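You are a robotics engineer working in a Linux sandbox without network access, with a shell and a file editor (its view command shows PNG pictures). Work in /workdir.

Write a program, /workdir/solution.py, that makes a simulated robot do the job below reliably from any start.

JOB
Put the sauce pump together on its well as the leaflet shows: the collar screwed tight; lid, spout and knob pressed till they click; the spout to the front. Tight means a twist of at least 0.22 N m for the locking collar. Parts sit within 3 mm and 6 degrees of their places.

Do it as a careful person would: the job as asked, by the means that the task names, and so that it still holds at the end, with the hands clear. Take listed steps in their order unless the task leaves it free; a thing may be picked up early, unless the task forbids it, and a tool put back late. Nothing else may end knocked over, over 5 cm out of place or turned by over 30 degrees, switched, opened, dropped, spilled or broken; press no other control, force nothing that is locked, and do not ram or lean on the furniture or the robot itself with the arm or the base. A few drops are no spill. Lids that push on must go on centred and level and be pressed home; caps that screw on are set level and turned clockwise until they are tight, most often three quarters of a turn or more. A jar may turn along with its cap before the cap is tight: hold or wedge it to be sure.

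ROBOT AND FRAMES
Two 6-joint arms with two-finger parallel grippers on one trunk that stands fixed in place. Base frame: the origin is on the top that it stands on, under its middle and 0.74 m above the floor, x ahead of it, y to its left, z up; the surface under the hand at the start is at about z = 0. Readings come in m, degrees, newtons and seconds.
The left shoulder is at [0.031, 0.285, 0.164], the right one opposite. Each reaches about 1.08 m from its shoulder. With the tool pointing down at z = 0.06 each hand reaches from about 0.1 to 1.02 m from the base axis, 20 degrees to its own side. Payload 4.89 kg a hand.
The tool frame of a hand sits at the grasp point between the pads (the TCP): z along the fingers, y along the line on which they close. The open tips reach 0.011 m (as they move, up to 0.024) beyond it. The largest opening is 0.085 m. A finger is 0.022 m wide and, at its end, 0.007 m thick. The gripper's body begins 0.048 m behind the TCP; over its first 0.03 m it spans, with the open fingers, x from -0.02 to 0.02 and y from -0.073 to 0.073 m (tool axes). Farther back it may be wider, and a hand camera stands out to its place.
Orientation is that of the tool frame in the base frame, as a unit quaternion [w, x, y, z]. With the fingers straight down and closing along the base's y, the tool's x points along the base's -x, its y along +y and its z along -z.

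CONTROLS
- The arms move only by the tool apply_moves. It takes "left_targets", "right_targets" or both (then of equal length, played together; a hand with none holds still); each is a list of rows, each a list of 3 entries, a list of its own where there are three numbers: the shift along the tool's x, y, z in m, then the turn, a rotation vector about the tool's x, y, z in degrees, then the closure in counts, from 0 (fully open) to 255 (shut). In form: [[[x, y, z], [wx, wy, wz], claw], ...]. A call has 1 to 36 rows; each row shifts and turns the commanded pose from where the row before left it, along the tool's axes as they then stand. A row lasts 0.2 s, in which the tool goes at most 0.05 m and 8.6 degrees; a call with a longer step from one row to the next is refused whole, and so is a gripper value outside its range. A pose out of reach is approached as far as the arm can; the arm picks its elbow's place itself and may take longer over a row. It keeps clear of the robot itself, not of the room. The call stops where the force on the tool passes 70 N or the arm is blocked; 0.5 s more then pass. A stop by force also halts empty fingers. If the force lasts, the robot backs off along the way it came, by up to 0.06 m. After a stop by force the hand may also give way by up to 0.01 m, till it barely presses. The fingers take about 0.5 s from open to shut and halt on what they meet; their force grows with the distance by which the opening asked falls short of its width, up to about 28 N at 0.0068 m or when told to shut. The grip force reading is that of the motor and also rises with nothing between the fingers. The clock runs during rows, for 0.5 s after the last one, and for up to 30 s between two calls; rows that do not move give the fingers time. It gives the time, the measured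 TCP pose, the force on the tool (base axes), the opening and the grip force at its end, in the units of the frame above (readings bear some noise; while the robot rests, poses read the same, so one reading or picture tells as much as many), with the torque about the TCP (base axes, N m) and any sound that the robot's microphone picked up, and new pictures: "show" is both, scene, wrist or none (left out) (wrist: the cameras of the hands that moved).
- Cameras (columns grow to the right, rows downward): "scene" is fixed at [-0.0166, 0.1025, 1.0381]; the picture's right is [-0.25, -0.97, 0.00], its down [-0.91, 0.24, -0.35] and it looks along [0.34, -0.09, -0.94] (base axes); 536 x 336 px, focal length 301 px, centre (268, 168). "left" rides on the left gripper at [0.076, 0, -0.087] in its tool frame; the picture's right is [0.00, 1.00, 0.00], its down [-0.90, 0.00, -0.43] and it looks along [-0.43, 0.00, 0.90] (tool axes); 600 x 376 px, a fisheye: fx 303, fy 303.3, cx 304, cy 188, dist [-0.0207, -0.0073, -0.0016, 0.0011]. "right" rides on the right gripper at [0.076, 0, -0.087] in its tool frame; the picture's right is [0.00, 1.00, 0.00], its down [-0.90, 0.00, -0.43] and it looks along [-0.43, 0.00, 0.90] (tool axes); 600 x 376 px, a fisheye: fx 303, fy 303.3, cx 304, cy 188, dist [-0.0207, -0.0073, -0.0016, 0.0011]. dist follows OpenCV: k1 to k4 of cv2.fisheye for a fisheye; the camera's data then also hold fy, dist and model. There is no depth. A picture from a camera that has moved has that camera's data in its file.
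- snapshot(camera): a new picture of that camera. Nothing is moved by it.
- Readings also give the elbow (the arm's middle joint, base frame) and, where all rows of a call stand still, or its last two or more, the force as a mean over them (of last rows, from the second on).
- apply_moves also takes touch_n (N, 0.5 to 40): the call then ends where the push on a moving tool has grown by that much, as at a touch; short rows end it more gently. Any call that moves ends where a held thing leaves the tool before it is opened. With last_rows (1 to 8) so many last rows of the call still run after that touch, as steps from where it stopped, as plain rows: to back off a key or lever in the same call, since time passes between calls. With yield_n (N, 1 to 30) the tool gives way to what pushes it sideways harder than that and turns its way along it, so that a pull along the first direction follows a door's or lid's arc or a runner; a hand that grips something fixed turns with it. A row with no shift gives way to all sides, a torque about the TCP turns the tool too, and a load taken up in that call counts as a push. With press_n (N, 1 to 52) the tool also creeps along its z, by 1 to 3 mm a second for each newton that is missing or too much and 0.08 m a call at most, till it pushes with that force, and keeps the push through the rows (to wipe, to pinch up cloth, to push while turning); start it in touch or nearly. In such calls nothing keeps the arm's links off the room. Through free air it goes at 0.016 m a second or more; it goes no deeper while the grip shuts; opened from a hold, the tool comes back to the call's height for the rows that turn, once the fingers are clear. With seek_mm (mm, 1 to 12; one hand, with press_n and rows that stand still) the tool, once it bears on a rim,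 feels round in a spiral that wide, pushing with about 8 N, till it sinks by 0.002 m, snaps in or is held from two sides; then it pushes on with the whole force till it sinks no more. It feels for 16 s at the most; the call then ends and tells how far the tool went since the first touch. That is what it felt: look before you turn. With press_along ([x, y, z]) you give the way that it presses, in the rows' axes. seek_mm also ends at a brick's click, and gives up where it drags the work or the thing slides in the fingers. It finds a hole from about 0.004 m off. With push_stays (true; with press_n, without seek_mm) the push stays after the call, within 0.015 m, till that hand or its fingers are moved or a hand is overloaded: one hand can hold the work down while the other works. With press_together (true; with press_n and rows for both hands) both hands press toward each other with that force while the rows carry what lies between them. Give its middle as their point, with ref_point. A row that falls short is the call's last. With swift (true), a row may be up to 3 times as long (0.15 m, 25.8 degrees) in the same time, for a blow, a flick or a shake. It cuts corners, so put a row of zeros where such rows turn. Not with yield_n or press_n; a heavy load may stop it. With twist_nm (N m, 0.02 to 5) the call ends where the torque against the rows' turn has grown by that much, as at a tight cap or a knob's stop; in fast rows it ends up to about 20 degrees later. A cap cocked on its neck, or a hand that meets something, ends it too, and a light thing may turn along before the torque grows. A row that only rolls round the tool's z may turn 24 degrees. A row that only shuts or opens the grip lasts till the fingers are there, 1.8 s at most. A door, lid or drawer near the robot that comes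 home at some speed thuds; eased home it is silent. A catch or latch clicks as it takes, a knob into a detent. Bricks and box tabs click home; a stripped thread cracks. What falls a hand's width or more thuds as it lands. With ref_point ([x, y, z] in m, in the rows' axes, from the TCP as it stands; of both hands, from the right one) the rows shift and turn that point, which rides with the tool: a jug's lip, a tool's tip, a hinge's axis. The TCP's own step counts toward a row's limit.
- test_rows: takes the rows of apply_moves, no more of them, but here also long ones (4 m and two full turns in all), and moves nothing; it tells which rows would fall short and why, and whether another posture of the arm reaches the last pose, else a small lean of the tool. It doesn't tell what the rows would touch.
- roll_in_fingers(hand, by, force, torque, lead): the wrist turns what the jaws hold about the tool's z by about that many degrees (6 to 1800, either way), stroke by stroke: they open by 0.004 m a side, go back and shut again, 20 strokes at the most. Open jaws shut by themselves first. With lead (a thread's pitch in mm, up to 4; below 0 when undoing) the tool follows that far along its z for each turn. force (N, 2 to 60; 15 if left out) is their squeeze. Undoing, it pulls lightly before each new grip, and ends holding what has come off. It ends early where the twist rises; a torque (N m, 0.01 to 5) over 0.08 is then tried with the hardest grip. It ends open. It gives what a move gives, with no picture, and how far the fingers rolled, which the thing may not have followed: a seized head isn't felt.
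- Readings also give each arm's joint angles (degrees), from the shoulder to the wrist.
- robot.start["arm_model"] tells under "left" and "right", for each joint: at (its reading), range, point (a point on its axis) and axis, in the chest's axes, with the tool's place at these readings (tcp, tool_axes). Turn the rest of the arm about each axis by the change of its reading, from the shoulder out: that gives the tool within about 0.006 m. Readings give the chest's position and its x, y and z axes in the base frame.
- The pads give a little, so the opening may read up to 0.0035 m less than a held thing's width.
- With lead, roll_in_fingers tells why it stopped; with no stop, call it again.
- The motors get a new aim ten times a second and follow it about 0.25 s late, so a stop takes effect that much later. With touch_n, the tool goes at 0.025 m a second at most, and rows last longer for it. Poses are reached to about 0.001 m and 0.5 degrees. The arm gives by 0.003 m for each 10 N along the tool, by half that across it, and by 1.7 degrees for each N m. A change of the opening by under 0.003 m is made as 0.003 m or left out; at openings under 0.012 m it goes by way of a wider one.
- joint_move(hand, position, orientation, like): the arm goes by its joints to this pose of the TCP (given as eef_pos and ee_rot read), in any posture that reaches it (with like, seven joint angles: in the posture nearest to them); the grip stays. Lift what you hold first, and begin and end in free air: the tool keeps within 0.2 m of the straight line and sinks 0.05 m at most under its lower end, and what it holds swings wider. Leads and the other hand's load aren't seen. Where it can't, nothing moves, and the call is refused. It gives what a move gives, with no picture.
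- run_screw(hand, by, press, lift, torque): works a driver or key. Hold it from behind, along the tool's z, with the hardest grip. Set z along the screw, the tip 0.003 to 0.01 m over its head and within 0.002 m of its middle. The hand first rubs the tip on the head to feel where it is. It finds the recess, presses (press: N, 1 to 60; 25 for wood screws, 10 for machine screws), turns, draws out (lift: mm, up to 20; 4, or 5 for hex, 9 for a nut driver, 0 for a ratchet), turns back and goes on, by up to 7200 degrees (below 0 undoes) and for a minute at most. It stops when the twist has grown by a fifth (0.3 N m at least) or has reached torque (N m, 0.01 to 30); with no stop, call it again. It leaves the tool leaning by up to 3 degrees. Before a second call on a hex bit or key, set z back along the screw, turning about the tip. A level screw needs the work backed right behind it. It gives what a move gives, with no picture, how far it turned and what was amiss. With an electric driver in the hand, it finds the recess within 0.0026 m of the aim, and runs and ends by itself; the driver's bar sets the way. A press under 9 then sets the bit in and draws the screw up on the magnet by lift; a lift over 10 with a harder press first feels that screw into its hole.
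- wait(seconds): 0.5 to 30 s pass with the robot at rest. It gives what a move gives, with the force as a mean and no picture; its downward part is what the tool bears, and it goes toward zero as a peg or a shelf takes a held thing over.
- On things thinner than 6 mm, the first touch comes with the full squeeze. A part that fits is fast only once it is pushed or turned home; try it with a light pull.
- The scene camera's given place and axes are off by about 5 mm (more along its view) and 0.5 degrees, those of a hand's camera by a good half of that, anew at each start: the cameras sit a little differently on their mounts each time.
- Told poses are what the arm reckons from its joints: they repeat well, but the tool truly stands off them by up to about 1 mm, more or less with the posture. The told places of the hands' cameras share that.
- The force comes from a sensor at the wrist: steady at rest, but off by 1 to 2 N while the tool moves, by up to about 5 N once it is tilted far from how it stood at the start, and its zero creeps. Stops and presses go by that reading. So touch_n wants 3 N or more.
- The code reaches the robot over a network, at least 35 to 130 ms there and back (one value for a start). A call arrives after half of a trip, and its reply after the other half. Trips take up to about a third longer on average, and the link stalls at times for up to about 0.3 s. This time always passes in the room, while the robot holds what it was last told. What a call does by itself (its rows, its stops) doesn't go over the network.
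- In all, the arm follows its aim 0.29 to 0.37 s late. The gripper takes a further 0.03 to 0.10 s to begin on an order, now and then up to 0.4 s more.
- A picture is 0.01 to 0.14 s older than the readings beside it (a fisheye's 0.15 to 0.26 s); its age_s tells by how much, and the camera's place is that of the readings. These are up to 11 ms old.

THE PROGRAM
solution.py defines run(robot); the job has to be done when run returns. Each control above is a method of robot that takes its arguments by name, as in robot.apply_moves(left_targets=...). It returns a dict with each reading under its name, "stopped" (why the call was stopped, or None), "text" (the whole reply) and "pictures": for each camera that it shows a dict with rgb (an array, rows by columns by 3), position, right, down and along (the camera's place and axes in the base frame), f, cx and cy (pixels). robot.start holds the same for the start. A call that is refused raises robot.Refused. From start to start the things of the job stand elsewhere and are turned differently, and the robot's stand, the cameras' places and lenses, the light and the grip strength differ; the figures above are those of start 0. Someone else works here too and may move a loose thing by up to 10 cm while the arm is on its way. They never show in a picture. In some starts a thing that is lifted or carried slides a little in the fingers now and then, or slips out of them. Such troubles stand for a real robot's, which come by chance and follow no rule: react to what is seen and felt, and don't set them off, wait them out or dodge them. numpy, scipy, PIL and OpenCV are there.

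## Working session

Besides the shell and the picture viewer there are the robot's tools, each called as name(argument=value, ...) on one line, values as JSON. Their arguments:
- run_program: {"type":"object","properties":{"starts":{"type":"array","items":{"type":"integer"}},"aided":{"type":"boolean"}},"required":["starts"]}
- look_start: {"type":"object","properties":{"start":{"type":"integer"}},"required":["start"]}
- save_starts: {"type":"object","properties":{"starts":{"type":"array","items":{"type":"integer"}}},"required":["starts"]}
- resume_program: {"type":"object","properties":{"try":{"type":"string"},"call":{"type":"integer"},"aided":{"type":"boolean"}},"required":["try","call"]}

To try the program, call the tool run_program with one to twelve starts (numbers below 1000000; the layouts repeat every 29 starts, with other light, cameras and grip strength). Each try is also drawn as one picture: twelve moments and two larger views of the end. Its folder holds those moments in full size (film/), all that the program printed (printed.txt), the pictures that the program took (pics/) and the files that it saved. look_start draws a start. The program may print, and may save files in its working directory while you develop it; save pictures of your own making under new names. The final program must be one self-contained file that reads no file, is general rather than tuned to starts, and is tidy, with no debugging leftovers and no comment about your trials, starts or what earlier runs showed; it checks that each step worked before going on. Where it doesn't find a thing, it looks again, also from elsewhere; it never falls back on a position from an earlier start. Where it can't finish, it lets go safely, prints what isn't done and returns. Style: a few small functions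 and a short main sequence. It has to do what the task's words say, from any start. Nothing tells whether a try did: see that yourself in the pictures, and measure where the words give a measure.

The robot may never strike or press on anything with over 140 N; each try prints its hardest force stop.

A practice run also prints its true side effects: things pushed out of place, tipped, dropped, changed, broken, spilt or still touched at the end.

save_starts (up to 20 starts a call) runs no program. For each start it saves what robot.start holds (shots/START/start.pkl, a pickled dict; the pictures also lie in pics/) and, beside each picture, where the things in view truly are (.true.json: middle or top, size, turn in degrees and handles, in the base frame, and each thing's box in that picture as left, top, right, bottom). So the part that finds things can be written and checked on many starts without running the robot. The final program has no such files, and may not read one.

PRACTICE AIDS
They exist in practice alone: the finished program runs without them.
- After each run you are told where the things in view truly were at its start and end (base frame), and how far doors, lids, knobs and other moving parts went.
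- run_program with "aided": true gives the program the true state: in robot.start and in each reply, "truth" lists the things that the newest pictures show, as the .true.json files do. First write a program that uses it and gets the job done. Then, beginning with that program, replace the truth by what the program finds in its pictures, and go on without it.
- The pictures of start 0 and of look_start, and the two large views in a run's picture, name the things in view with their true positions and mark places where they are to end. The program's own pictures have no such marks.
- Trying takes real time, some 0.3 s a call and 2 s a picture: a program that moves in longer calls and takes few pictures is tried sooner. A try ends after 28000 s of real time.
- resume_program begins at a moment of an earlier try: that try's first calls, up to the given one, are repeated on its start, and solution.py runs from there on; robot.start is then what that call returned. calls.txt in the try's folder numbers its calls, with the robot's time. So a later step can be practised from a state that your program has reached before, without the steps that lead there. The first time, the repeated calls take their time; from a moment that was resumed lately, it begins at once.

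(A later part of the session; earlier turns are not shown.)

```bash
cd /workdir && cat src/30_rig.py src/40_view.py
```

```text
class Arm:
    """One arm: its readings, what it holds, and moves that keep clear of the room and of the other arm."""

    def __init__(self, robot, side, reading, obstacles):
        self.robot, self.side, self.reading, self.obstacles = robot, side, reading, obstacles
        self.other = None
        self.claw = 0
        self.load = np.empty((0, 4))
        self.mount = np.eye(4)
        self.well = None

    def read(self, name):
        return np.array(self.reading[f"{self.side}_{name}"], float)

    @property
    def tool(self):
        return pose(Rotation.from_quat(np.roll(self.read("ee_rot"), -1)).as_matrix(), self.read("eef_pos"))

    @property
    def joints(self):
        return np.delete(self.read("joint angles"), 2)

    @property
    def opening(self):
        return float(np.clip(self.read("opening"), 0, WIDEST))

    def spheres(self, joints, hand=None, load=True):
        """Centres and radii of all spheres of the arm; hand replaces those of the gripper and its load."""
        if hand is None:
            hand = np.vstack([hand_spheres(self.opening), self.load]) if load else hand_spheres(self.opening)
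        tools, links = posture(self.side, joints)
        return np.concatenate([links, mapped(tools, hand[:, :3])], 1), np.r_[LINK_RADII, hand[:, 3]]

    def clearance(self, joints, hand=None, ignore=()):
        """For each row of joint angles, the least gap to the room and the arm itself; -1 if out of reach."""
        joints = np.atleast_2d(joints)
        gaps, valid = np.full(len(joints), -1.0), ~np.isnan(joints[:, 0])
        centres, radii = self.spheres(joints[valid], hand)
        least = gap_between(centres[:, OUTER_SPHERES:], radii[OUTER_SPHERES:],
                            centres[:, :INNER_SPHERES], radii[:INNER_SPHERES])
        least = np.minimum(least, gap_between(centres[:, len(LINK_RADII):], radii[len(LINK_RADII):],
                                              centres[:, INNER_SPHERES:OUTER_SPHERES - 5], radii[INNER_SPHERES:OUTER_SPHERES - 5]))
        centres, radii = centres[:, LINK_SPHERES[0]:], radii[LINK_SPHERES[0]:]
        if "table" not in ignore:
            least = np.minimum(least, (centres[..., 2] - radii).min(-1))
        other_base = block(shift(*SHOULDER * MIRROR[self.other.side][:3] - 0.04 * Z), 0.08, 0.08, 0.13, 0.08)
        known = [part for name, parts in self.obstacles.items() if name not in ignore for part in parts]
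        for obstacle in MAST + [other_base] + known:
            least = np.minimum(least, (distance_to(obstacle, centres) - radii).min(-1))
        gaps[valid] = least
        return gaps

    def gap_to_other(self, joints, other_joints):
        return gap_between(*self.spheres(joints), *self.other.spheres(other_joints)) - 0.012

    def route(self, start, goal, other_joints, tries=40):
        """Joint angles along a free way from start to goal, or None. Without other_joints that arm is left out."""
        def gaps(path):
            room = self.clearance(path)
            return room if other_joints is None else np.minimum(room, self.gap_to_other(path, other_joints))

        def raised(joints, height):
            tool = posture(self.side, joints)[0][0]
            return joints_for(self.side, shift(z=max(height - tool[2, 3], 0.03)) @ tool)

        def detours():
            yield []
            for height in (0.18, 0.26, 0.34, 0.44):
                yield from ([raised(start, height)], [raised(goal, height)], [raised(start, height), raised(goal, height)])
            rng = np.random.default_rng(0)
            for _ in range(tries):
                middle = (start + goal) / 2 + rng.normal(size=6) * (30, 20, 25, 20, 10, 40)
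                middle = np.clip(middle, *JOINT_RANGE)
                yield from ([middle], [raised(start, 0.3), middle, raised(goal, 0.3)])

        at_start, at_goal = gaps(np.array([start, goal]))
        for vias in detours():
            corners = [start, *vias, goal]
            if np.isnan(corners).any():
                continue
            path = np.vstack([np.linspace(a, b, 2 + int(np.abs((b - a) / (1.5, 1.5, 2, 3, 3, 6)).max()))
                              for a, b in zip(corners, corners[1:])])
            tips = posture(self.side, path)[0][:, :3, 3]
            needed = np.minimum(at_start - 0.002 + 0.1 * length(tips - tips[0]), at_goal - 0.002 + 0.1 * length(tips - tips[-1]))
            if (gaps(path) >= np.minimum(needed, 0.006)).all():
                return path
        return None

    def call(self, control, **arguments):
        reply = getattr(self.robot, control)(**arguments)
        self.reading.update(reply)
        return reply

    def rows(self, rows, **options):
        return self.call("apply_moves", **{f"{self.side}_targets": rows}, **options)

    def still(self, count):
        return [[[0, 0, 0], [0, 0, 0], self.claw]] * count

    def follow(self, poses, rest=0, **options):
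        """Move through the poses; returns the reply of the last call."""
        poses = [self.tool] + list(poses)
        rows = [[(inverse(a) @ b)[:3, 3].tolist(), rotation_between(a, b).tolist(), self.claw] for a, b in zip(poses, poses[1:])]
        rows += self.still(rest)
        for first in range(0, len(rows), 36):
            reply = self.rows(rows[first:first + 36], **options)
            if reply["stopped"]:
                break
        return reply

    def run_path(self, path, goal=None):
        tools = list(posture(self.side, path)[0])
        poses = [self.tool]
        for tool, after in zip(tools[1:-1], tools[2:]):
            if len(line(poses[-1], after)) > 1:
                poses += line(poses[-1], tool)
        poses += line(poses[-1], tools[-1] if goal is None else goal)
        reply = self.follow(poses[1:], rest=2)
        if reply["stopped"] or length(self.tool[:3, 3] - poses[-1][:3, 3]) > 0.01:
            raise Trouble(f"the {self.side} arm did not get through: {reply['stopped']}")

    def way_to(self, goal, then=()):
        """The paths of the other arm (None if it may stay) and of this one to goal, with room for the poses in then."""
        wanted = joints_for(self.side, [goal, *then])
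        if np.isnan(wanted).any():
            return None
        parks = sorted(PARKS, key=lambda park: np.abs((park - self.other.joints) * (3, 1, 1, 0, 0, 0)).sum())
        attempts = 0
        for park in [None] + parks:
            there = self.other.joints if park is None else np.r_[park[:5], self.other.joints[5]]
            if self.gap_to_other(wanted, there).min() < 0.008:
                continue
            if park is not None and min(self.other.clearance(there), self.gap_to_other(self.joints, there)) < 0.008:
                continue
            aside = None if park is None else self.other.route(self.other.joints, there, self.joints, tries=10)
            path = self.route(self.joints, wanted[0], there, tries=10 + 10 * attempts) if park is None or aside is not None else None
            if path is not None:
                return aside, path
            attempts += 1
            if attempts > 6:
                break
        return None

    def travel(self, goal, then=()):
        """Go to goal, the other arm making room first if need be. False if there is no free way."""
        way = self.way_to(goal, then)
        if way is None:
            return False
        if way[0] is not None:
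            self.other.run_path(way[0])
        self.run_path(way[1], goal)
        return True


PARKS = [np.array([swing, lift, elbow, lift + elbow, 90, 0]) for swing in range(-90, 61, 15)
         for lift, elbow in ((-15, 100), (-25, 70), (-45, 115), (15, 65))]


# ---------------------------------------------------------------- pictures

CAMERA = shift(0.076, 0, -0.087) @ turn(Y, -25.5) @ turn(Z, 90)


class View:
    """A picture of a hand camera: its slopes, what colour each pixel has, and where the robot does not block it."""

    def __init__(self, arm, picture):
        self.arm, self.picture = arm, picture
        axes = Rotation.from_matrix(np.column_stack([picture[name] for name in ("right", "down", "along")]))
        self.told = pose(axes.as_matrix(), picture["position"])
        self.rays = lens_rays(picture)
        self.free = self.unblocked()
        light, warm, cool = tones(picture["rgb"], self.free > 0)
        self.colours = colour_maps(light, warm, cool)
        blend = np.dstack([np.exp(0.6 * light), np.clip(warm, -0.5, 0.5), 1.5 * np.clip(cool, -0.4, 0.5)]).astype(np.float32)
        self.slopes = [cv2.Scharr(blend, -1, *order, scale=1 / 32) for order in ((1, 0), (0, 1))]

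    def unblocked(self):
        """Which pixels show neither the arms nor the mast nor the black corners of the picture."""
        rays = self.rays.reshape(-1, 3)
        arm, fingers = self.arm, hand_spheres(self.arm.opening)[:-3]
        own, others = posture(arm.side, arm.joints)[1][0, :OUTER_SPHERES], arm.other.spheres(arm.other.joints, load=False)
        mast = np.vstack([np.linspace((0, 0, 0.02), (-0.156, 0, 0.8), 25), np.linspace((-0.11, 0, 0.12), (0.04, 0, 0.12), 6)])
        centres = np.vstack([mapped(inverse(self.camera), np.vstack([own, others[0][0], mast])),
                             mapped(inverse(CAMERA @ arm.mount), fingers[:, :3])])
        radii = np.r_[LINK_RADII[:OUTER_SPHERES], others[1], 0.055, 0.05, [0.035] * 29, fingers[:, 3] + 0.002].clip(0, 0.072)
        blocked = shaded(np.zeros(3), 2 * rays, centres, radii) | (rays[:, 2] < 0.5)
        free = cv2.resize((~blocked).reshape(self.rays.shape[:2]).astype(np.uint8), self.picture["rgb"].shape[1::-1])
        return cv2.erode(free, np.ones((5, 5)), borderValue=0, borderType=cv2.BORDER_CONSTANT)

    @property
    def camera(self):
        return self.told @ self.arm.mount

    def project(self, points):
        """Where points lie in the picture (column, row)."""
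        lens, local = self.picture, mapped(inverse(self.camera), points)
        radius = np.maximum(length(local[..., :2]), 1e-9)
        angle = np.arctan2(radius, local[..., 2])
        bent = angle * np.polyval([*lens["dist"][::-1], 1], np.minimum(angle, 1.5) ** 2)
        return local[..., :2] * (bent / radius)[..., None] * (lens["f"], lens["fy"]) + (lens["cx"], lens["cy"])

    def show(self, colour, points, usable):
        """How much (0 to 1) of the colour is seen at the points, and the weight that this view of them deserves."""
        columns, rows = np.clip(self.project(points) + 0.5, 0, np.subtract(usable.shape[::-1], 1)).astype(int).T
        away = points - self.camera[:3, 3]
        return self.colours[colour][rows, columns] / 255, usable[rows, columns] * np.minimum(0.1 / dot(away, away), 2)


def lens_rays(lens):
    """The unit ray of every second pixel of a fisheye, in the camera's frame."""
    rows, columns = np.indices(lens["rgb"].shape[:2])[:, ::2, ::2] + 0.5
    flat = np.dstack([(columns - lens["cx"]) / lens["f"], (rows - lens["cy"]) / lens["fy"]])
    angles = np.linspace(0, 1.5, 500)
    angle = np.interp(length(flat), angles * np.polyval([*lens["dist"][::-1], 1], angles ** 2), angles)
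    return np.dstack([unit(flat) * np.sin(angle)[..., None], np.cos(angle)]).astype(np.float32)


def tones(rgb, free):
    """Lightness, redness and blueness of each pixel, measured from those of the table's beige."""
    logs = np.log(cv2.GaussianBlur(rgb.astype(np.float32), (0, 0), 0.6) + 12)
    light, warm, cool = logs.mean(-1), logs[..., 0] - logs[..., 1], logs[..., 2] - logs[..., :2].mean(-1)
    table = free & (light > 4) & (cool > -0.45) & (np.abs(warm - 0.06) < 0.15)
    table = table & (np.abs(cool - np.percentile(cool[table], 8) - 0.02) < 0.04) if table.any() else light > 0
    return [part - np.median(part[table]) for part in (light, warm, cool)]


def colour_maps(light, warm, cool):
    """How surely (0 to 255) each pixel has each colour. Inside the dark well only what glints counts as grey."""
    def ramp(values, zero, one):
        return np.clip((values - zero) / (one - zero), 0, 1)

    def background(values, span):
        return (cv2.medianBlur((255 * ramp(values, -span, span)).astype(np.uint8), 41) / 127.5 - 1) * span

    blue, red, backdrop = ramp(cool, 0.35, 0.55), ramp(warm, 0.3, 0.6), background(light, 3)
    grey = ramp(cool, 0.03, 0.09) * (1 - cv2.dilate(blue, np.ones((3, 3)))) * (1 - red)
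    dull = ramp(backdrop, -0.3, -0.5) * ramp(background(cool, 0.5), 0.04, 0.1) * ramp(light - backdrop, 0.3, 0.12)
    maps = {"blue": blue, "red": red, "yellow": ramp(cool, -0.15, -0.4) * (1 - red), "grey": grey * (1 - dull),
            "dark": grey * ramp(light, -0.1, -0.4), "beige": ramp(np.abs(cool), 0.06, 0.04) * ramp(np.abs(warm), 0.08, 0.05)}
    return {name: (255 * part).astype(np.uint8) for name, part in maps.items()}


def shaded(eye, points, centres, radii):
    """Which points the spheres hide from the eye."""
    rays, centres = points - eye, centres - eye
    reach = length(rays)[:, None]
    along = (rays / reach) @ centres.T
    return ((dot(centres, centres) - along ** 2 < radii ** 2) & (along > 0.03) & (along < reach)).any(-1)
```

```bash
cd /workdir && cat src/50_shape.py src/60_parts.py
```

```text
# ---------------------------------------------------------------- shapes, and how they show in a picture

class Solid:
    """A piece of a thing: a tube, box or flattened ball round the z axis of its frame, from height low to high."""

    def __init__(self, kind, size, low, high, bore=0.0, frame=np.eye(4)):
        self.kind, self.bore = kind, bore / 2
        self.half = np.r_[np.broadcast_to(size, 2), high - low] / 2
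        self.frame = frame @ shift(z=(low + high) / 2)

    def obstacle(self, place):
        return block(place @ self.frame, *self.half, 0 if self.kind == "box" else self.half[0])

    def hull(self, grow=0.0):
        """Points all over the surface, grown by so much."""
        cube = np.array([point for point in itertools.product((-1, -0.5, 0, 0.5, 1), repeat=3) if np.abs(point).max() == 1])
        if self.kind == "tube":
            cube[:, :2] = unit(cube[:, :2])
        return mapped(self.frame, (unit(cube) if self.kind == "ball" else cube) * (self.half + grow))

    def hit(self, eye, rays, shrink=0.0):
        """Where unit rays enter (inf if they miss), the normals there, and which of them go into the bore."""
        half = self.half - shrink
        eye, rays = mapped(inverse(self.frame), eye[None])[0] / half, rays @ self.frame[:3, :3] / half + 1e-9
        enter, leave = -eye / rays - 1 / np.abs(rays), -eye / rays + 1 / np.abs(rays)
        normals = -np.sign(rays) * np.eye(3)[enter.argmax(-1)]
        if self.kind != "box":
            curved = np.array([1, 1, self.kind == "ball"])
            a, b, c = dot(rays * curved, rays), rays @ (eye * curved), eye @ (eye * curved) - 1
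            root = np.sqrt(np.maximum(b * b - a * c, 0))
            enter[:, :2], leave[:, :2] = ((-b - root) / a)[:, None], ((-b + root) / a)[:, None]
            normals = np.where(enter[:, :1] >= enter[:, 2:], unit((eye + enter[:, :1] * rays) * curved / half), -np.sign(rays) * Z)
        enter, leave = enter.max(-1), leave.min(-1)
        across = ((eye + enter[:, None] * rays) * half)[:, :2]
        inside = (np.abs(across).max(-1) if self.kind == "box" else length(across)) < self.bore
        return np.where((enter < leave) & (enter > 0), enter, np.inf), normals @ self.frame[:3, :3].T, inside

    def outline(self, eye, spacing):
        """Points on the edges and on the silhouette as seen from eye, with their tangents."""
        eye = mapped(inverse(self.frame), eye[None])[0] / self.half
        circles, lines, bore = [], [], self.bore / self.half[0]
        if self.kind == "ball":
            across = unit(np.cross(eye, (1, 0.1, 0.01)))
            circles.append((eye / (eye @ eye), np.sqrt(max(1 - 1 / (eye @ eye), 0)), across, unit(np.cross(eye, across))))
        elif self.kind == "tube":
            circles += [(end * Z, radius, X, Y) for end in (-1, 1) for radius in (1, bore) if radius]
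            bearing, spread = np.arctan2(eye[1], eye[0]), np.arccos(1 / max(length(eye[:2]), 1))
            sides = [np.cos(a) * X + np.sin(a) * Y for a in (bearing - spread, bearing + spread) if spread > 0.6]
            lines += [(side - Z, side + Z) for side in sides]
        else:
            square = np.array([X + Y, Y - X, -X - Y, X - Y])
            loops = [square - Z, square + Z] + [square * bore + Z] * int(bore > 0)
            lines += [(loop[i - 1], loop[i]) for loop in loops for i in range(4)] + list(zip(loops[0], loops[1]))
        points, tangents = [], []
        for centre, radius, u, v in circles:
            count = max(8, int(2 * np.pi * radius * self.half[0] / spacing))
            angles = np.linspace(0, 2 * np.pi, count, endpoint=False)[:, None]
            points.append(centre + radius * (np.cos(angles) * u + np.sin(angles) * v))
            tangents.append(np.cos(angles) * v - np.sin(angles) * u)
        for a, b in lines:
            points.append(np.linspace(a, b, 2 + int(length((b - a) * self.half) / spacing))[1:-1])
            tangents.append(np.tile(b - a, (len(points[-1]), 1)))
        return mapped(self.frame, np.vstack(points) * self.half), unit(np.vstack(tangents) * self.half) @ self.frame[:3, :3].T


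tube, box, ball = (functools.partial(Solid, kind) for kind in ("tube", "box", "ball"))


def pipe(diameter, start, end):
    """A tube between two points (x, z) of the plane y = 0."""
    way = np.subtract(end, start)
    return tube(diameter, 0, length(way), frame=shift(start[0], 0, start[1]) @ turn(Y, np.degrees(np.arctan2(*way))))


def cast(shape, place, eye, rays, shrink=0.0):
    """For each ray the depth of the shape, its normal there, and whether the ray goes into a bore."""
    hits = [solid.hit(mapped(inverse(place), eye[None])[0], rays @ place[:3, :3], shrink) for solid in shape]
    depths, normals, inside = (np.array(part) for part in zip(*hits))
    first = depths.argmin(0), np.arange(len(rays))
    return depths[first], normals[first] @ place[:3, :3].T, inside[first]


def sample(image, spots):
    """The image's values at fractional pixel places; zero outside it."""
    flat = spots.reshape(-1, spots.shape[-2], 2).astype(np.float32)
    return cv2.remap(image, flat, None, cv2.INTER_LINEAR).reshape(spots.shape[:-1] + image.shape[2:])


class Edges:
    """The visible outline of a shape in one view, and the picture's edge strength across it."""

    OFFSETS = np.arange(-16, 16.1, 0.5)

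    def __init__(self, shape, place, view, screens=()):
        eye = view.camera[:3, 3]
        local_eye = mapped(inverse(place), eye[None])[0]
        spacing = max(3 * length(local_eye) / view.picture["f"], max(solid.half[:2].max() for solid in shape) / 30)
        points, tangents = (np.vstack(part) for part in zip(*(solid.outline(local_eye, spacing) for solid in shape)))
        world = mapped(place, points)
        spots, rays = view.project(world), unit(world - eye)
        shown = sample(view.free, spots[None])[0] > 0
        for screen, where in [(shape, place), *screens]:
            shown &= cast(screen, where, eye, rays, 0.0002)[0] > length(world - eye)
        along = view.project(mapped(place, points + 1e-4 * tangents)) - spots
        shown &= length(along) * length(world - eye) > 0.25e-4 * view.picture["f"]
        self.view, self.points, self.spots = view, points[shown], spots[shown]
        self.normals = unit(along[shown]) @ np.array([[0, 1], [-1, 0]])
        self.strength = np.zeros((0, len(self.OFFSETS)))
        if shown.any():
            probes = self.spots[:, None] + self.OFFSETS[:, None] * self.normals[:, None]
            across, down = (sample(slope, probes) for slope in view.slopes)
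            steep = length(across * self.normals[:, None, None, 0] + down * self.normals[:, None, None, 1])
            total = np.sqrt(dot(across, across) + dot(down, down)) + 1e-6
            self.strength = (steep / total) ** 4 * steep / (steep + 0.05)

    def displaced(self, place):
        """How far across itself each outline point lies in the picture if the shape is at place."""
        return dot(self.view.project(mapped(place, self.points)) - self.spots, self.normals)


def strength_at(strength, offsets):
    index = np.clip((offsets - Edges.OFFSETS[0]) * 2, 0, len(Edges.OFFSETS) - 1.001)
    low, rows = index.astype(int), np.arange(len(strength))
    return strength[rows, low] * (1 + low - index) + strength[rows, low + 1] * (index - low)


def nearest_edges(strength, offsets, reach=1.5):
    """The offsets of the strongest edges within reach of the given ones, and their strengths."""
    inner = strength[:, 1:-1]
    peaks = (inner >= strength[:, :-2]) & (inner > strength[:, 2:]) & (np.abs(Edges.OFFSETS[1:-1] - offsets[:, None]) <= reach)
    best, rows = (inner * peaks).argmax(-1), np.arange(len(strength))
    before, top, after = (strength[rows, best + i] for i in range(3))
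    return Edges.OFFSETS[best + 1] + 0.25 * (after - before) / np.maximum(2 * top - before - after, 1e-6), top * peaks[rows, best]


def best_step(strength, jacobian, prior, search):
    """The step (in units of its spread) that lays outlines best on edges: a random search, then least squares."""
    rng, step = np.random.default_rng(0), np.zeros(len(prior))
    spread = np.linalg.cholesky(np.linalg.inv(jacobian.T @ jacobian / len(jacobian) / 6 ** 2 + np.eye(len(prior))))
    for scale in search:
        trials = step + np.vstack([0 * step, scale * rng.normal(size=(400, len(prior))) @ spread.T])
        merit = strength_at(strength, trials @ jacobian.T).sum(-1) - 0.5 * dot(trials + prior, trials + prior)
        step = trials[merit.argmax()]
    for _ in range(5):
        edges, weights = nearest_edges(strength, jacobian @ step)
        weights = weights / (1 + ((edges - jacobian @ step) / 0.6) ** 2)
        step = np.linalg.solve(jacobian.T * weights @ jacobian + np.eye(len(prior)), jacobian.T @ (weights * edges) - prior)
    return step


def fit(shape, place, views, spread, axes=None, screens=(), rounds=3):
    """Refine a shape's pose on the edges in the views. It may be off by about spread (m, radians) along and about
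    axes (those of the base if left out). Returns the pose and the mean edge strength on its outline."""
    pivot = pose(position=place[:3, 3]) if axes is None else axes
    spread, total = np.asarray(spread, float), np.zeros(6)

    def moved(step):
        return pivot @ nudge(step * spread) @ inverse(pivot) @ place

    for search in ((1, 1, 0.6, 0.3, 0.15), (0.5, 0.3, 0.15), (0.15,), ())[:rounds]:
        edges = [Edges(shape, moved(total), view, screens) for view in views]
        if sum(len(edge.points) for edge in edges) < 10:
            return place, 0.0
        strength = np.vstack([edge.strength for edge in edges])
        jacobian = np.column_stack([np.concatenate([edge.displaced(moved(total + 0.01 * unit_step)) for edge in edges]) / 0.01
                                    for unit_step in np.eye(6)])
        step = best_step(strength, jacobian, total, search)
        total = total + step
    return moved(total), float(strength_at(strength, jacobian @ step).mean())


def calibrate(shape, place, views):
    """Find how the camera really sits on its hand from views of one upright thing. Returns that thing's pose."""
    arm, start = views[0].arm, views[0].arm.mount
    spread, total = np.array([0.003] * 3 + [0.006] * 3 + [0.004, 0.004, 0.0005, 0.02]), np.zeros(10)

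    def apply(step):
        arm.mount = start @ nudge((step * spread)[:6])
        return place @ nudge(np.insert((step * spread)[6:], 3, (0, 0)))

    targets = []
    for view in views:
        found = fit(shape, place, [view], (0.004, 0.004, 0.004, 0.006, 0.006, 0.01))[0]
        targets.append(Edges(shape, found, view))
    for attempt in range(4):
        if attempt > 1:
            targets = [Edges(shape, apply(total), view) for view in views]
        edges, weights = nearest_edges(np.vstack([edge.strength for edge in targets]),
                                       np.zeros(sum(len(edge.points) for edge in targets)))
        now, *others = (np.concatenate([edge.displaced(apply(step)) for edge in targets])
                        for step in [total, *(total + 0.01 * np.eye(10))])
        jacobian = (np.array(others) - now).T / 0.01
        weights = weights / (1 + ((edges - (now if attempt else 0)) / 0.6) ** 2)
        total = total + np.linalg.solve(jacobian.T * weights @ jacobian + np.eye(10), jacobian.T @ (weights * (edges - now)) - total)
    return apply(total)


# ---------------------------------------------------------------- the things of the job (origin: middle of the foot)

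class Kind:
    """What a thing looks like. leans: how it may rest besides upright; span: the range of its headings (0 if round)."""

    def __init__(self, colour, shape, leans=(), span=0):
        self.mirrors, self.colour = colour == "metal", "grey" if colour == "metal" else colour
        self.shape, self.span = shape, span
        self.points = np.vstack([solid.hull() for solid in shape])
        self.middle = (self.points.min(0) + self.points.max(0)) / 2
        self.size = np.ptp(self.points, axis=0).max()
        self.rests = [np.eye(4)] + [shift(z=-mapped(lean, self.points)[:, 2].min()) @ lean for lean in leans]

    def centre(self, place):
        return mapped(place, self.middle[None])[0]


KINDS = {
    "leaflet": Kind("grey", [box((0.002, 0.42), 0, 0.299, frame=shift(-0.0958, 0, 0.0046) @ turn(Y, 30)),
                             box((0.193, 0.42), 0, 0.004)], span=90),
    "well": Kind("metal", [box(0.13, 0.008, 0.098, 0.1105), box(0.13, 0, 0.008), box((0.023, 0.174), 0, 0.002)], span=90),
    "board": Kind("blue", [box((0.245, 0.07), 0, 0.008)], span=180),
    "other board": Kind("blue", [box((0.245, 0.07), 0, 0.008)], span=180),
    "lid": Kind("metal", [tube(0.044, 0.011, 0.033, 0.034), box(0.13, 0.0085, 0.011), box(0.108, 0, 0.0085)], span=90),
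    "knob": Kind("red", [tube(0.0375, 0.0125, 0.0235), tube(0.024, 0, 0.0125)], [turn(Y, 96), turn(Y, 62), turn(Y, 180)]),
    "ring": Kind("yellow", [tube(0.0255, 0, 0.015, 0.014)], [turn(Y, 90)]),
    "collar": Kind("dark", [tube(0.0515, 0, 0.025, 0.0145)]),
    "barrel": Kind("metal", [tube(0.0415, 0.085, 0.095, 0.027), tube(0.0315, 0, 0.085)], [turn(Y, 86.6)]),
    "spout": Kind("metal", [tube(0.028, 0, 0.034), tube(0.009, 0.034, 0.043), pipe(0.0085, (0.012, 0.0245), (0.084, 0.0243)),
                            pipe(0.0085, (0.084, 0.0243), (0.097, 0.0056))], [turn(Y, 6) @ turn(X, a) for a in (90, -90)], 360),
    "plunger": Kind("metal", [tube(0.0135, 0.011, 0.105), tube(0.0245, 0, 0.011)], [turn(Y, 93.3)]),
    "spring": Kind("grey", [tube(0.022, 0, 0.05, 0.018)], [turn(Y, 90)]),
    "ball": Kind("metal", [ball(0.016, 0, 0.016)]),
}
BOARDS = ("board", "other board")
WELL_INSIDE, WELL_RIM, STEP_UP = 0.055, 0.098, 0.008
WELL_WALLS = [box((0.01, 0.13), 0, WELL_RIM, frame=turn(Z, yaw) @ shift(0.06)) for yaw in range(0, 360, 90)]
BOARD_PEGS = [tube(size, 0, 0.022, frame=shift(x * way)) for size, x in ((0.04, 0.09), (0.018, 0.03)) for way in (1, -1)]
```

```bash
cd /workdir && cat src/65_find.py src/70_look.py
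```

```text
# ---------------------------------------------------------------- finding things

def grid(low, high, cell):
    """Points (rows, columns, 3) that cover a rectangle of the plane z = 0."""
    return np.dstack(np.meshgrid(*(np.arange(a, b, cell) for a, b in zip(low[:2], high[:2])), [0.0]))


def template(kind, rest):
    """Points on the top of a resting thing, the first well in from its edges, and as many round it."""
    corners, cell, margin = mapped(rest, kind.points), max(0.001, kind.size / 80), max(0.008, kind.size / 9)
    points = grid(corners.min(0) - margin, corners.max(0) + margin, cell)
    rays = unit(points.reshape(-1, 3) - 20 * Z)
    depth, normals, in_bore = cast(kind.shape, rest, 20 * Z, rays)
    top = (np.isfinite(depth) & ~in_bore & (normals[:, 2] > 0.45)).reshape(points.shape[:2])
    apart, nearest = distance_transform_edt(~top, cell, return_indices=True)
    points[..., 2] = 20 + (depth * rays[:, 2]).reshape(top.shape)[tuple(nearest)]
    rng, heights = np.random.default_rng(0), points[top][:, 2]
    anchor = points[top][(distance_transform_edt(top, cell)[top] - np.abs(heights - np.percentile(heights, 25))).argmax()]
    return np.vstack([anchor, rng.choice(points[top], 59)]), rng.choice(points[(apart > 0.35 * margin) & (apart < margin)], 60)


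def evidence(scenes, colour, points):
    """How surely (0 to 1) the scenes (views with their usable pixels) show that colour at the points."""
    amounts, weights = np.transpose([view.show(colour, points, usable) for view, usable in scenes], (1, 0, 2))
    return (amounts * weights).sum(0) / (weights.sum(0) + 0.25)


def template_match(scenes, colour, points, places, cell):
    """For each of the places, how much more of the colour is seen on a template than round it."""
    cells = np.round(mapped(places, np.vstack(points)) / cell).astype(int)
    _, first, back = np.unique(cells @ (1, 2 ** 14, 2 ** 28), return_index=True, return_inverse=True)
    return evidence(scenes, colour, cells.reshape(-1, 3)[first] * cell)[back].reshape(len(places), 2, -1).mean(-1) @ (1, -0.7)


def silhouette_match(scenes, kind, place):
    """How well (up to 1) the thing's colour fills its outline in the views, and ends there. Upright metal mirrors the table."""
    rng, margin, sums = np.random.default_rng(0), max(0.008, kind.size / 12), np.array([[0.05, 0.25], [0.1, 0.25]])
    cloud = np.vstack([mapped(place @ solid.frame, rng.uniform(-1, 1, (500, 3)) * (solid.half + grow))
                       for solid in kind.shape for grow in (0, margin)])
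    for view, usable in scenes:
        amounts, weights = view.show(kind.colour, cloud, usable)
        if weights.any():
            eye = view.camera[:3, 3]
            rays = unit(cloud - eye)
            depth, normals, in_bore = cast(kind.shape, place, eye, rays, 0.0005)
            mirrors_table = kind.mirrors & (rays[:, 2] - 2 * dot(rays, normals) * normals[:, 2] < 0.15)
            inside = np.isfinite(depth) & ~in_bore & ~mirrors_table
            around = np.isinf(cast(kind.shape, place, eye, rays, -0.25 * margin)[0])
            for total, region in zip(sums, (inside, around)):
                total += np.array([amounts @ (weights * region), weights @ region]) / max(region.sum(), 30)
    return max(sums[:, 0] / sums[:, 1] @ (1, -1), 0)


def paint(image, view, points, value):
    """Fill the part of the image that the points span."""
    points = points[unit(points - view.camera[:3, 3]) @ view.camera[:3, 2] > 0.2]
    if len(points) > 2:
        hull = cv2.convexHull(view.project(points).astype(np.int32))
        cv2.polylines(cv2.fillConvexPoly(image, hull, value), [hull], True, 0, 5)
    return image


def usable_pixels(view, table, others, in_well):
    """Where a view shows the table's top (or the inside of the well), or something there besides the other things."""
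    if in_well:
        mouth = box(2 * WELL_INSIDE - 0.004, WELL_RIM, WELL_RIM).hull()
        usable = paint(0 * view.free, view, mapped(others["well"], mouth), 1) & view.free
    else:
        eye, rays = view.camera[:3, 3], view.rays @ view.camera[:3, :3].T
        ground = eye[:2] - eye[2] * rays[..., :2] / np.minimum(rays[..., 2:], -1e-3)
        usable = cv2.resize(((ground > table[0]) & (ground < table[1])).all(-1).astype(np.uint8), view.free.shape[::-1]) & view.free
    for name, place in others.items():
        if not in_well or (name != "well" and inside_well(KINDS[name].centre(place), others)):
            for solid in KINDS[name].shape:
                paint(usable, view, mapped(place, solid.hull(0.002)), 0)
    return usable


def inside_well(points, places):
    if "well" not in places:
        return np.zeros(np.shape(points)[:-1], bool)
    return distance_to(block(places["well"], WELL_INSIDE, WELL_INSIDE, WELL_RIM - 0.01), points) < 0


def height_under(points, places):
    """The height of the table, board or well's floor under each of the points."""
    raised = inside_well(points * (1, 1, 0), places)
    for name in set(BOARDS) & set(places):
        raised |= distance_to(KINDS[name].shape[0].obstacle(places[name]), points * (1, 1, 0)) < 0.001
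    return STEP_UP * raised


def proposals(kind, scenes, ground, cell):
    """The poses of a thing over some points of the ground that its colour suggests."""
    found = []
    for rest in kind.rests:
        inside, around = template(kind, rest)
        merit = evidence(scenes, kind.colour, ground + inside[0, 2] * Z)
        seeds = ground[np.argsort(-merit)[:min(1000, (merit > 0.15).sum())]]
        span = kind.span or (1 if tilt_of(rest) % 180 < 1 else 360)
        turns = [turn(Z, yaw) @ shift(*-inside[0, :2]) for yaw in np.arange(-span / 2, span / 2, np.clip(0.9 / kind.size, 7.5, 30))]
        if len(seeds):
            trials = (np.array([shift(*seed) for seed in seeds])[:, None] @ turns).reshape(-1, 4, 4)
            match = template_match(scenes, kind.colour, (inside, around), trials, cell / 2)
            for _ in range(3):
                best = trials[match.argmax()]
                found.append((match.max(), best @ rest))
                match[length(mapped(trials, inside[:8]) - mapped(best, inside[:8])).mean(-1) < max(0.008, kind.size / 6)] = 0
    least = max([0.1] + [0.4 * match for match, _ in found])
    return [place for match, place in found if match > least]


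def nearest_views(scenes, kind, place, count=4):
    """The views that show most of a thing."""
    shown = [view.show(kind.colour, mapped(place, kind.points), usable)[1].mean() for view, usable in scenes]
    return [scenes[index][0] for index in np.argsort(shown)[::-1][:count] if shown[index] > 0.2 * max(shown)]


def search(name, views, table, places, area, may_lean=False):
    """The pose of a thing within area that the views bear out best, and how well (0 to 1), given the other things."""
    kind, best = KINDS[name], (None, 0.0)
    cell = max(0.003, kind.size / 22)
    ground = grid(*area, cell).reshape(-1, 3)
    if name not in ("well", "leaflet", *BOARDS):
        ground[:, 2] = height_under(ground, places)
    others = {other: place for other, place in places.items() if other != name and (name in BOARDS or other not in BOARDS)}
    screens = [(WELL_WALLS, others["well"])] if "well" in others else []
    for in_well in (False, True) if kind.size < 2 * WELL_INSIDE else (False,):
        zone = ground[inside_well(ground, others) == in_well]
        if not len(zone):
            continue
        scenes = [(view, usable_pixels(view, table, others, in_well)) for view in views]
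        for guess in proposals(kind, scenes, zone, cell):
            off, upright = max(0.004, kind.size / 30), 1 if tilt_of(guess) < 1 or name == "spout" else 0.93
            spreads = [((off, off, 0.001, 0.003, 0.003, 0.07), 1), ((off, off, 0.004, 0.2, 0.2, 0.1), 0.92)]
            for spread, odds in spreads[:1 + may_lean]:
                place, sharpness = fit(kind.shape, guess, nearest_views(scenes, kind, guess), spread,
                                       pose(position=kind.centre(guess)), screens)
                score = upright * odds * np.sqrt(sharpness * silhouette_match(scenes, kind, place))
                best = max(best, (place, score), key=lambda result: result[1])
                LOG.append((score, place, sharpness))
    return best


LOG = []


# ---------------------------------------------------------------- looking round

TABLE_CELLS = grid((0, -0.72), (0.55, 0.73), 0.04).reshape(-1, 3) + 0.01 * Z
LIKELY, SURE = 0.25, 0.33


class Bench:
    """The two arms, and what is known of the things before them."""

    def __init__(self, robot):
        reading = dict(robot.start)
        self.obstacles, self.places, self.table = {}, {}, None
        self.arms = left, right = [Arm(robot, side, reading, self.obstacles) for side in SIDES]
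        left.other, right.other = right, left
        self.need = np.ones(len(TABLE_CELLS))

    def note(self, name, place):
        shape = KINDS[name].shape
        solids = WELL_WALLS + shape[1:] if name == "well" else shape + BOARD_PEGS * (name in BOARDS)
        self.places[name], self.obstacles[name] = place, [solid.obstacle(place) for solid in solids]

    def forget(self, name):
        self.places.pop(name, None)
        self.obstacles.pop(name, None)

    def view(self, arm, picture=None):
        self.need *= 1 - 0.65 * sight(arm, arm.joints, TABLE_CELLS)
        return View(arm, picture or arm.call("snapshot", camera=arm.side)["pictures"][arm.side])


def sight(arm, joints, points):
    """How well (0 to 1) the arm's camera would see each of the points from these joint angles."""
    tools, links = posture(arm.side, joints)
    eye, local = (tools[0] @ CAMERA)[:3, 3], mapped(inverse(tools[0] @ CAMERA), points)
    across, down = unit(local[:, :2]).T * np.degrees(np.arccos(unit(local)[:, 2]))
    good = (np.abs(across) < 49) & (down > -33) & (down < np.where(np.abs(across) < 12, 25, 6))
    good &= eye[2] - points[:, 2] > 0.4 * length(local)
    others, radii = arm.other.spheres(arm.other.joints, load=False)
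    radii = np.r_[LINK_RADII[:OUTER_SPHERES], radii].clip(0, 0.072) + 0.01
    good[good] = ~shaded(eye, points[good], np.vstack([links[0, :OUTER_SPHERES], others[0]]), radii)
    rays = points[good, None] + unit(eye - points[good])[:, None] * np.arange(0.02, 0.25, 0.012)[:, None]
    good[good] = np.min([distance_to(part, rays).min(-1) for part in MAST[:3] + arm.obstacles.get("well", [])], 0) > 0.004
    return good * np.clip((0.75 - length(local)) / 0.3, 0, 1)


def lookouts(arm, keep_swing):
    """Joint angles of free, high poses from which the camera looks down on the table."""
    rng = np.random.default_rng()
    tools = [shift(*rng.uniform((0.08, -0.7, 0.22), (0.6, 0.7, 0.38))) @ turn(Z, rng.uniform(-180, 180)) @ DOWN
             @ turn(Y, rng.uniform(-10, 20)) for _ in range(5000 if keep_swing else 500)]
    joints = joints_for(arm.side, tools)
    if keep_swing:
        joints = joints[np.abs(joints[:, 0] - arm.joints[0]) < 8]
        joints[:, 0] = arm.joints[0]
    joints = joints[arm.clearance(joints) > 0.012]
    return joints[arm.gap_to_other(joints, arm.other.joints) > 0.01]


def look_round(bench, arms, count, interest=1.0, keep_swing=False):
    """Take up to count pictures, each of as much as can be of the table's parts that are in need of one."""
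    views = []
    for _ in range(count):
        options = [(sight(arm, joints, TABLE_CELLS) @ (bench.need * interest)
                    * (1 - np.abs((joints - arm.joints) / (600, 900, 900, 900, 900, 1500)).sum()), arm, joints)
                   for arm in arms for joints in lookouts(arm, keep_swing)]
        for _, arm, joints in sorted(options, key=lambda option: -option[0])[:60]:
            path = arm.route(arm.joints, joints, arm.other.joints, tries=0)
            if path is not None and not (keep_swing and np.ptp(path[:, 0]) > 2):
                arm.run_path(path)
                views.append(bench.view(arm))
                break
    return views


def look_at(bench, arms, point, distance, slants):
    """Take pictures of a point from nearby, one for each slant and each from another side, as far as can be."""
    views, bearings = [], np.arange(0, 360, 15)
    around = point + 0.015 * np.array([0 * X, X, Y, -X, -Y])
    for slant in slants:
        taken, options = [unit(view.camera[:2, 3] - point[:2]) for view in views], []
        for arm, farther, steeper in itertools.product(arms, (0, 0.04, 0.09, 0.16), (0, 12, -12, 24)):
            tools = [shift(*point) @ turn(Z, bearing + 180) @ DOWN @ turn(Y, steeper - slant) @ shift(z=-distance - farther)
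                     @ turn(Y, 16) @ shift(*-CAMERA[:3, 3]) for bearing in bearings]
            joints = joints_for(arm.side, tools)
            for tool, there, bearing, room in zip(tools, joints, bearings, arm.clearance(joints)):
                seen = sight(arm, there, around) if room > 0.008 else [0]
                if seen[0]:
                    sameness = max([way @ turn(Z, bearing)[:2, 0] for way in taken] + [0])
                    effort = np.abs((there - arm.joints) / (100, 150, 150, 300, 300, 300)).sum()
                    options.append((effort + 25 * farther + abs(steeper) / 15 + 4 * sameness - 5 * seen.mean(), arm, tool))
        for _, arm, tool in sorted(options, key=lambda option: option[0])[:12]:
            if arm.travel(tool):
                views.append(bench.view(arm))
                break
    return views


def measure_table(bench, views):
    """Note how far the table has been seen to reach, and keep the arms from the walls behind it and to its left."""
    cells = grid((-0.2, -1.1), (0.9, 1.1), 0.015).reshape(-1, 3)
    beige = cells[evidence([(view, view.free) for view in views], "beige", cells) > 0.6]
    bench.table = np.percentile(beige[:, :2], (0.5, 99.5), axis=0)
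    back, side = np.maximum(bench.table[1] + (0.01, 0.08), (0.67, 0.62))
    bench.obstacles["walls"] = [block(shift(back + 0.5), 0.5, 2, 2), block(shift(y=side + 0.5), 2, 0.5, 2)]


def find_all(bench, views):
    """Find each thing anew, leaving out what those before it explain. Returns how surely each was found."""
    measure_table(bench, views)
    found, scores = {}, {}
    for name in KINDS:
        place, scores[name] = search(name, views, bench.table, found, bench.table)
        if scores[name] > LIKELY:
            found[name] = place
            bench.note(name, place)
    return scores


def calibrate_arms(bench):
    """Learn from pictures of the well how each camera sits on its hand, and where each arm finds the well."""
    views = []
    for arm in bench.arms:
        own = look_at(bench, [arm], bench.places["well"][:3, 3] + WELL_RIM * Z, 0.2, (12, 40, 20, 40))
        if len(own) < 2:
            raise Trouble(f"the {arm.side} arm cannot look at the well")
        arm.well = calibrate(KINDS["well"].shape, bench.places["well"], own)
        views += own
    return views


def survey(bench, robot):
    """Find everything. The shoulders sweep low over the table, so they stay still until it has been seen round them."""
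    views = [bench.view(arm, robot.start["pictures"][arm.side]) for arm in bench.arms]
    bench.obstacles["leaflet"] = [block(shift(0.7, 0, 0.13), 0.25, 0.65, 0.14)]
    measure_table(bench, views)
    for arm in bench.arms:
        near = length((TABLE_CELLS - SHOULDER * MIRROR[arm.side][:3])[:, :2]) < 0.27
        views += look_round(bench, [arm], 2, np.where(near, 1, 0.05), keep_swing=True)
    scores = find_all(bench, views)
    for _ in range(8):
        if bench.arms[0].well is None and scores["well"] > SURE:
            views += calibrate_arms(bench)
        views += look_round(bench, bench.arms, 3)
        scores = find_all(bench, views)
        if bench.arms[0].well is not None and min(scores.values()) > SURE:
            break
    return scores
```

```bash
cd /workdir && cat dev/build.py dev/rec.py dev/collect4.py dev/fake.py dev/off.py dev/mont.py dev/t15.py dev/all15.sh dev/sum.py; ls runs | tr '\n' ' '; du -sh runs shots; df -h /workdir | tail -1
```

```text
import sys,glob
# build.py [extra files...] : joins the numbered sources (and extras) into solution.py
files=sorted(glob.glob('/workdir/src/[0-9]*.py'))+sys.argv[1:]
open('/workdir/solution.py','w').write(''.join(open(f).read() for f in files))


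import pickle, time
np.set_printoptions(precision=4, suppress=True, linewidth=160)
REC = {"n": 0, "tag": "", "truth": None, "t0": time.time()}
_log = open("log.txt", "w")
def note(*a):
    print(f"{time.time() - REC['t0']:5.0f}", *a, file=_log, flush=True)
_call = Arm.call
def call(self, control, **k):
    r = _call(self, control, **k)
    if r.get("truth"): REC["truth"] = r["truth"]
    REC["calls"] = REC.get("calls", 0) + 1
    if control != "snapshot":
        extra = [l for l in r['text'].split('\n') if not l.split(":")[0].strip().startswith(("left", "right", "time", "chest")) and l.strip()]
        note(f"  #{REC['calls']}", self.side[0], control[:5], {a: (len(b) if a.endswith("targets") else np.round(b, 2).tolist()) for a, b in k.items()}, 'tcp', self.tool[:3, 3], 'F', self.read('force').round(1),
             'Tz', self.read('torque').round(2)[2], 'o', round(self.opening, 4), '|', ' / '.join(extra)[:250])
    return r
Arm.call = call
_view = Bench.view
def view(self, arm, picture=None):
    REC["truth"] = None if picture is None else arm.reading.get("truth")
    v = _view(self, arm, picture)
    REC["n"] += 1
    d = dict(v.picture)
    d.update(hand=arm.side, truth=REC["truth"], tag=REC["tag"], mount=arm.mount, places=dict(self.places),
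             state={k: x for k, x in arm.reading.items() if k.startswith(SIDES) and k not in SIDES or k == "time"})
    d["rgb"] = cv2.imencode(".png", d["rgb"])[1]
    v.name = f"v{REC['n']:03d}_{REC['tag']}"; v.truth = REC["truth"]
    pickle.dump(d, open(v.name + ".pkl", "wb")); note("view", v.name, arm.side)
    return v
Bench.view = view

_find_all = find_all
def find_all(bench, views):
    s = _find_all(bench, views)
    note("found", len(views), {k: round(float(v), 2) for k, v in s.items()})
    pickle.dump((bench.places, s, bench.table, len(views)), open(f"found{len(views):02d}.pkl", "wb"))
    return s
def run(robot):
    bench = Bench(robot); REC["tag"] = "survey"
    try:
        s = survey(bench, robot)
        print(REC["n"], {k: round(float(v), 2) for k, v in s.items() if v < .4})
    except Trouble as t:
        print("trouble", t)
    pickle.dump((bench.places, bench.table, [(a.mount, a.well, a.joints) for a in bench.arms]), open("bench.pkl", "wb"))
import pickle,sys,os,runpy,numpy as np
from scipy.spatial.transform import Rotation
class Fake:
    class Refused(Exception): pass
    def __init__(s,start,G):
        s.G=G; s.start=pickle.load(open(f'/workdir/shots/{start}/start.pkl','rb')); s.st=dict(s.start); s.calls=0
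        s.T={h:G['pose'](Rotation.from_quat(np.roll(s.st[h+'_ee_rot'],-1)).as_matrix(),s.st[h+'_eef_pos']) for h in('left','right')}
    def rep(s):
        for h,T in s.T.items():
            s.st[h+'_eef_pos']=T[:3,3].tolist(); s.st[h+'_ee_rot']=np.roll(Rotation.from_matrix(T[:3,:3]).as_quat(),1).tolist()
            q=s.G['joints_for'](h,T)
            assert not np.isnan(q).any()
            s.st[h+'_joint angles']=np.insert(q,2,0).tolist()
        s.calls+=1; s.st['text']=''
        return dict(s.st)
    def apply_moves(s,left_targets=(),right_targets=(),**k):
        for h,rows in(('left',left_targets),('right',right_targets)):
            assert len(rows)<=36
            for d,w,c in rows:
                assert np.linalg.norm(d)<=.05 and (np.linalg.norm(w)<=8.6 or abs(w[0])+abs(w[1])==0)
                s.T[h]=s.T[h]@s.G['shift'](*d)@s.G['turn'](np.array(w),1); s.st['time']+=.2
                s.st[h+'_opening']=.085*(1-c/255)
        s.st['time']+=.5
        return s.rep()
    def wait(s,seconds): return s.rep()
    def snapshot(s,camera):
        r=s.rep(); r['truth']=[]; p=dict(s.start['pictures'][camera]); C=s.T[camera]@s.G['CAMERA']
        p.update(position=C[:3,3],right=C[:3,0],down=C[:3,1],along=C[:3,2]); r['pictures']={camera:p}; return r
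if __name__=='__main__':
    for st in sys.argv[1:]:
        d=f'/workdir/tmp/fake_start{st}'; os.makedirs(d,exist_ok=True); os.chdir(d)
        G={}; exec(compile(open('/workdir/solution.py').read(),'/workdir/solution.py','exec'),G)
        r=Fake(int(st),G); G['run'](r); print('start',st,'time',round(r.st['time']),'calls',r.calls)
# offline helpers: exec the sources, load recorded views
import sys,glob,pickle,time,json
sys.path.insert(0,'/workdir/dev')
from mont import load,label
from mont import grid as tile
for _f in sorted(glob.glob('/workdir/src/[0-9]*.py')): exec(compile(open(_f).read(),_f,'exec'))
np.set_printoptions(precision=4, suppress=True, linewidth=170)
def load_views(files,use_mount=False):
    reading,ob={}, {}
    L,R=(Arm(None,s,reading,ob) for s in SIDES); L.other,R.other=R,L
    A={'left':L,'right':R}; out=[]
    for f in files:
        d=load(f); reading.update(d['state'])
        if use_mount: A[d['hand']].mount=d['mount']
        v=View(A[d['hand']],d); v.name=f.split('/')[-1][:-4]; v.state=d['state']; v.tool=A[d['hand']].tool; out.append(v)
    return out
def draw(view,items,centre=None,half=60,sc=4,dots=True):
    im=view.picture['rgb'][:,:,::-1]
    if centre is None: x0,y0,sc=0,0,sc; crop=im
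    else:
        c=view.project(np.array(centre)[None])[0]; x0,y0=int(c[0]-half),int(c[1]-half)
        crop=cv2.getRectSubPix(np.ascontiguousarray(im),(2*half,2*half),(x0+half-.5,y0+half-.5))
    out=cv2.resize(crop,None,fx=sc,fy=sc,interpolation=cv2.INTER_CUBIC)
    for shape,T in items:
        for p in Edges(shape,T,view).spots:
            q=(p-(x0,y0)+.5)*sc-.5
            if sc>1.5: cv2.circle(out,(int(q[0]*16),int(q[1]*16)),14,(0,255,0),-1,cv2.LINE_AA,4)
            elif 0<=q[1]<out.shape[0]-1 and 0<=q[0]<out.shape[1]-1: out[int(q[1]+.5),int(q[0]+.5)]=(0,255,0)
    return label(out,view.name)
def save(ims,cols,f='a'): cv2.imwrite(f'/workdir/tmp/{f}.png',tile(ims,cols))
def start_truth(s):
    T={}
    for k in (s%29,s%29+29):
        for f in glob.glob(f'/workdir/shots/{k}/pics/*.true.json'):
            for o in json.load(open(f))['things']: T[o['name'].split()[-1]]=o
    return T
def run_truth(d):
    """name -> truth of the first picture that lists it"""
    T=dict(start_truth(int(d.split('start')[1]))); T.pop('board',0); B=[]
    for f in sorted(glob.glob(d+'/v*.pkl'))[::-1]:
        for o in load(f).get('truth') or []:
            n=o['name'].split()[-1]
            if n=='board': n='rack' if o['size'][2]>0.0225 or o['centre'][2]>0.0115 else 'board'
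            T[n]=o
    T['spout']=T.pop('head'); return T
SURVEYS=sorted(glob.glob('/workdir/runs/02[12]_*')+glob.glob('/workdir/runs/007*'),key=lambda d:int(d.split('start')[1]))
SHAPES={n:k.shape for n,k in KINDS.items()}
def true_middle(T,name):
    if name in BOARDS: return None
    return np.array(T[name]['centre']) if name in T else None
import sys,pickle,cv2,numpy as np
def load(f):
    d=pickle.load(open(f,'rb'))
    if d['rgb'].ndim<3: d['rgb']=cv2.imdecode(d['rgb'],1)
    return d
def grid(ims,cols):
    h=max(i.shape[0] for i in ims); w=max(i.shape[1] for i in ims)
    ims=[cv2.copyMakeBorder(i,0,h-i.shape[0],0,w-i.shape[1],cv2.BORDER_CONSTANT) for i in ims]
    while len(ims)%cols: ims.append(np.zeros_like(ims[0]))
    return np.vstack([np.hstack(ims[i:i+cols]) for i in range(0,len(ims),cols)])
def label(im,t):
    im=np.ascontiguousarray(im); cv2.putText(im,t,(3,14),cv2.FONT_HERSHEY_SIMPLEX,0.5,(0,255,255),1); return im
if __name__=='__main__':
    cols=int(sys.argv[1]); sc=float(sys.argv[2]); x0,y0,x1,y1=map(int,sys.argv[3].split(','))
    ims=[label(cv2.resize(load(f)['rgb'][y0:y1,x0:x1,::-1],None,fx=sc,fy=sc,interpolation=cv2.INTER_CUBIC if sc>1 else cv2.INTER_AREA),f.split('/')[-1][:-4]) for f in sys.argv[4:]]
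    cv2.imwrite('/workdir/tmp/a.png',grid(ims,cols))
exec(open('/workdir/dev/off.py').read())
want=sys.argv[1:]
for d in SURVEYS:
    if want and d.split('start')[1] not in want: continue
    T=run_truth(d); V=load_views(sorted(glob.glob(d+'/v*.pkl')))
    cells=grid((-.2,-1.1),(.9,1.1),.02).reshape(-1,3)
    ok=cells[evidence([(v,v.free) for v in V],'beige',cells)>.6]
    table=np.percentile(ok[:,:2],(.5,99.5),axis=0); print(d,len(V),table.ravel())
    P={}
    for n in KINDS:
        LOG.clear(); t=time.time(); best=search(n,V,table,P,table); t=time.time()-t
        tm=true_middle(T,n); s=''; seen=[]
        for sc,p,e in sorted(LOG,key=lambda r:-r[0]):
            if len(seen)>1 or any(length(mapped(p,KINDS[n].points)-q).mean()<.008 or (n not in("spout","leaflet") and abs(p[2,2]-z)<.1 and length(mapped(p,KINDS[n].points).mean(0)-q.mean(0))<.008) for q,z in seen): continue
            seen.append((mapped(p,KINDS[n].points),p[2,2]))
            err=1000*length(KINDS[n].centre(p)-tm) if tm is not None else -1
            s+=f' | {sc:.2f} ({sc*sc/max(e,1e-6):.2f},{e:.2f}) err {err:.0f} t{tilt_of(p):.0f}'
        print(f'  {n:11s} {t:.1f}s',s)
        if best[1]>.25: P[n]=best[0]
    pickle.dump((P,table),open('/workdir/tmp/found%s.pkl'%d.split('start')[1],'wb'))
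export OMP_NUM_THREADS=1 OPENBLAS_NUM_THREADS=1; cd /workdir
python3 dev/t15.py 0 1 2 3 4 5 6 7 8 9 10 11 > tmp/o1.txt &  python3 dev/t15.py 12 13 14 16 19 20 21 23 24 25 26 27 > tmp/o2.txt; wait; cat tmp/o1.txt tmp/o2.txt | python3 dev/sum.py
import sys,re
for l in sys.stdin:
    if l.startswith('/'): print(l.strip()[14:]); continue
    p=l.split('|'); 
    if len(p)<2: print(l.rstrip()); continue
    f=lambda s:(float(s.split()[0]),float(s.split()[3]))
    a=f(p[1]); b=f(p[2]) if len(p)>2 else (0,0)
    if a[0]<.33 or a[1]>10 or (b[0]>a[0]-.06 and 'board' not in l): print(l.rstrip())
002_start1 004_start0 005_start0 006_start0 006_start3 007_start0 007_start24 007_start3 008_start0 009_start0 010_start0 011_start0 012_start0 013_start0 014_start0 015_start0 016_start0 017_start0 018_start0 019_start0 020_start0 021_start1 021_start10 021_start11 021_start12 021_start13 021_start2 021_start4 021_start5 021_start6 021_start7 021_start8 021_start9 022_start14 022_start16 022_start19 022_start20 022_start21 022_start23 022_start25 022_start26 022_start27 023_start20 024_start23 025_start16 025_start20 025_start27 664M	runs
108M	shots
/dev/vda        252G  2.3G   79G   3% /
```

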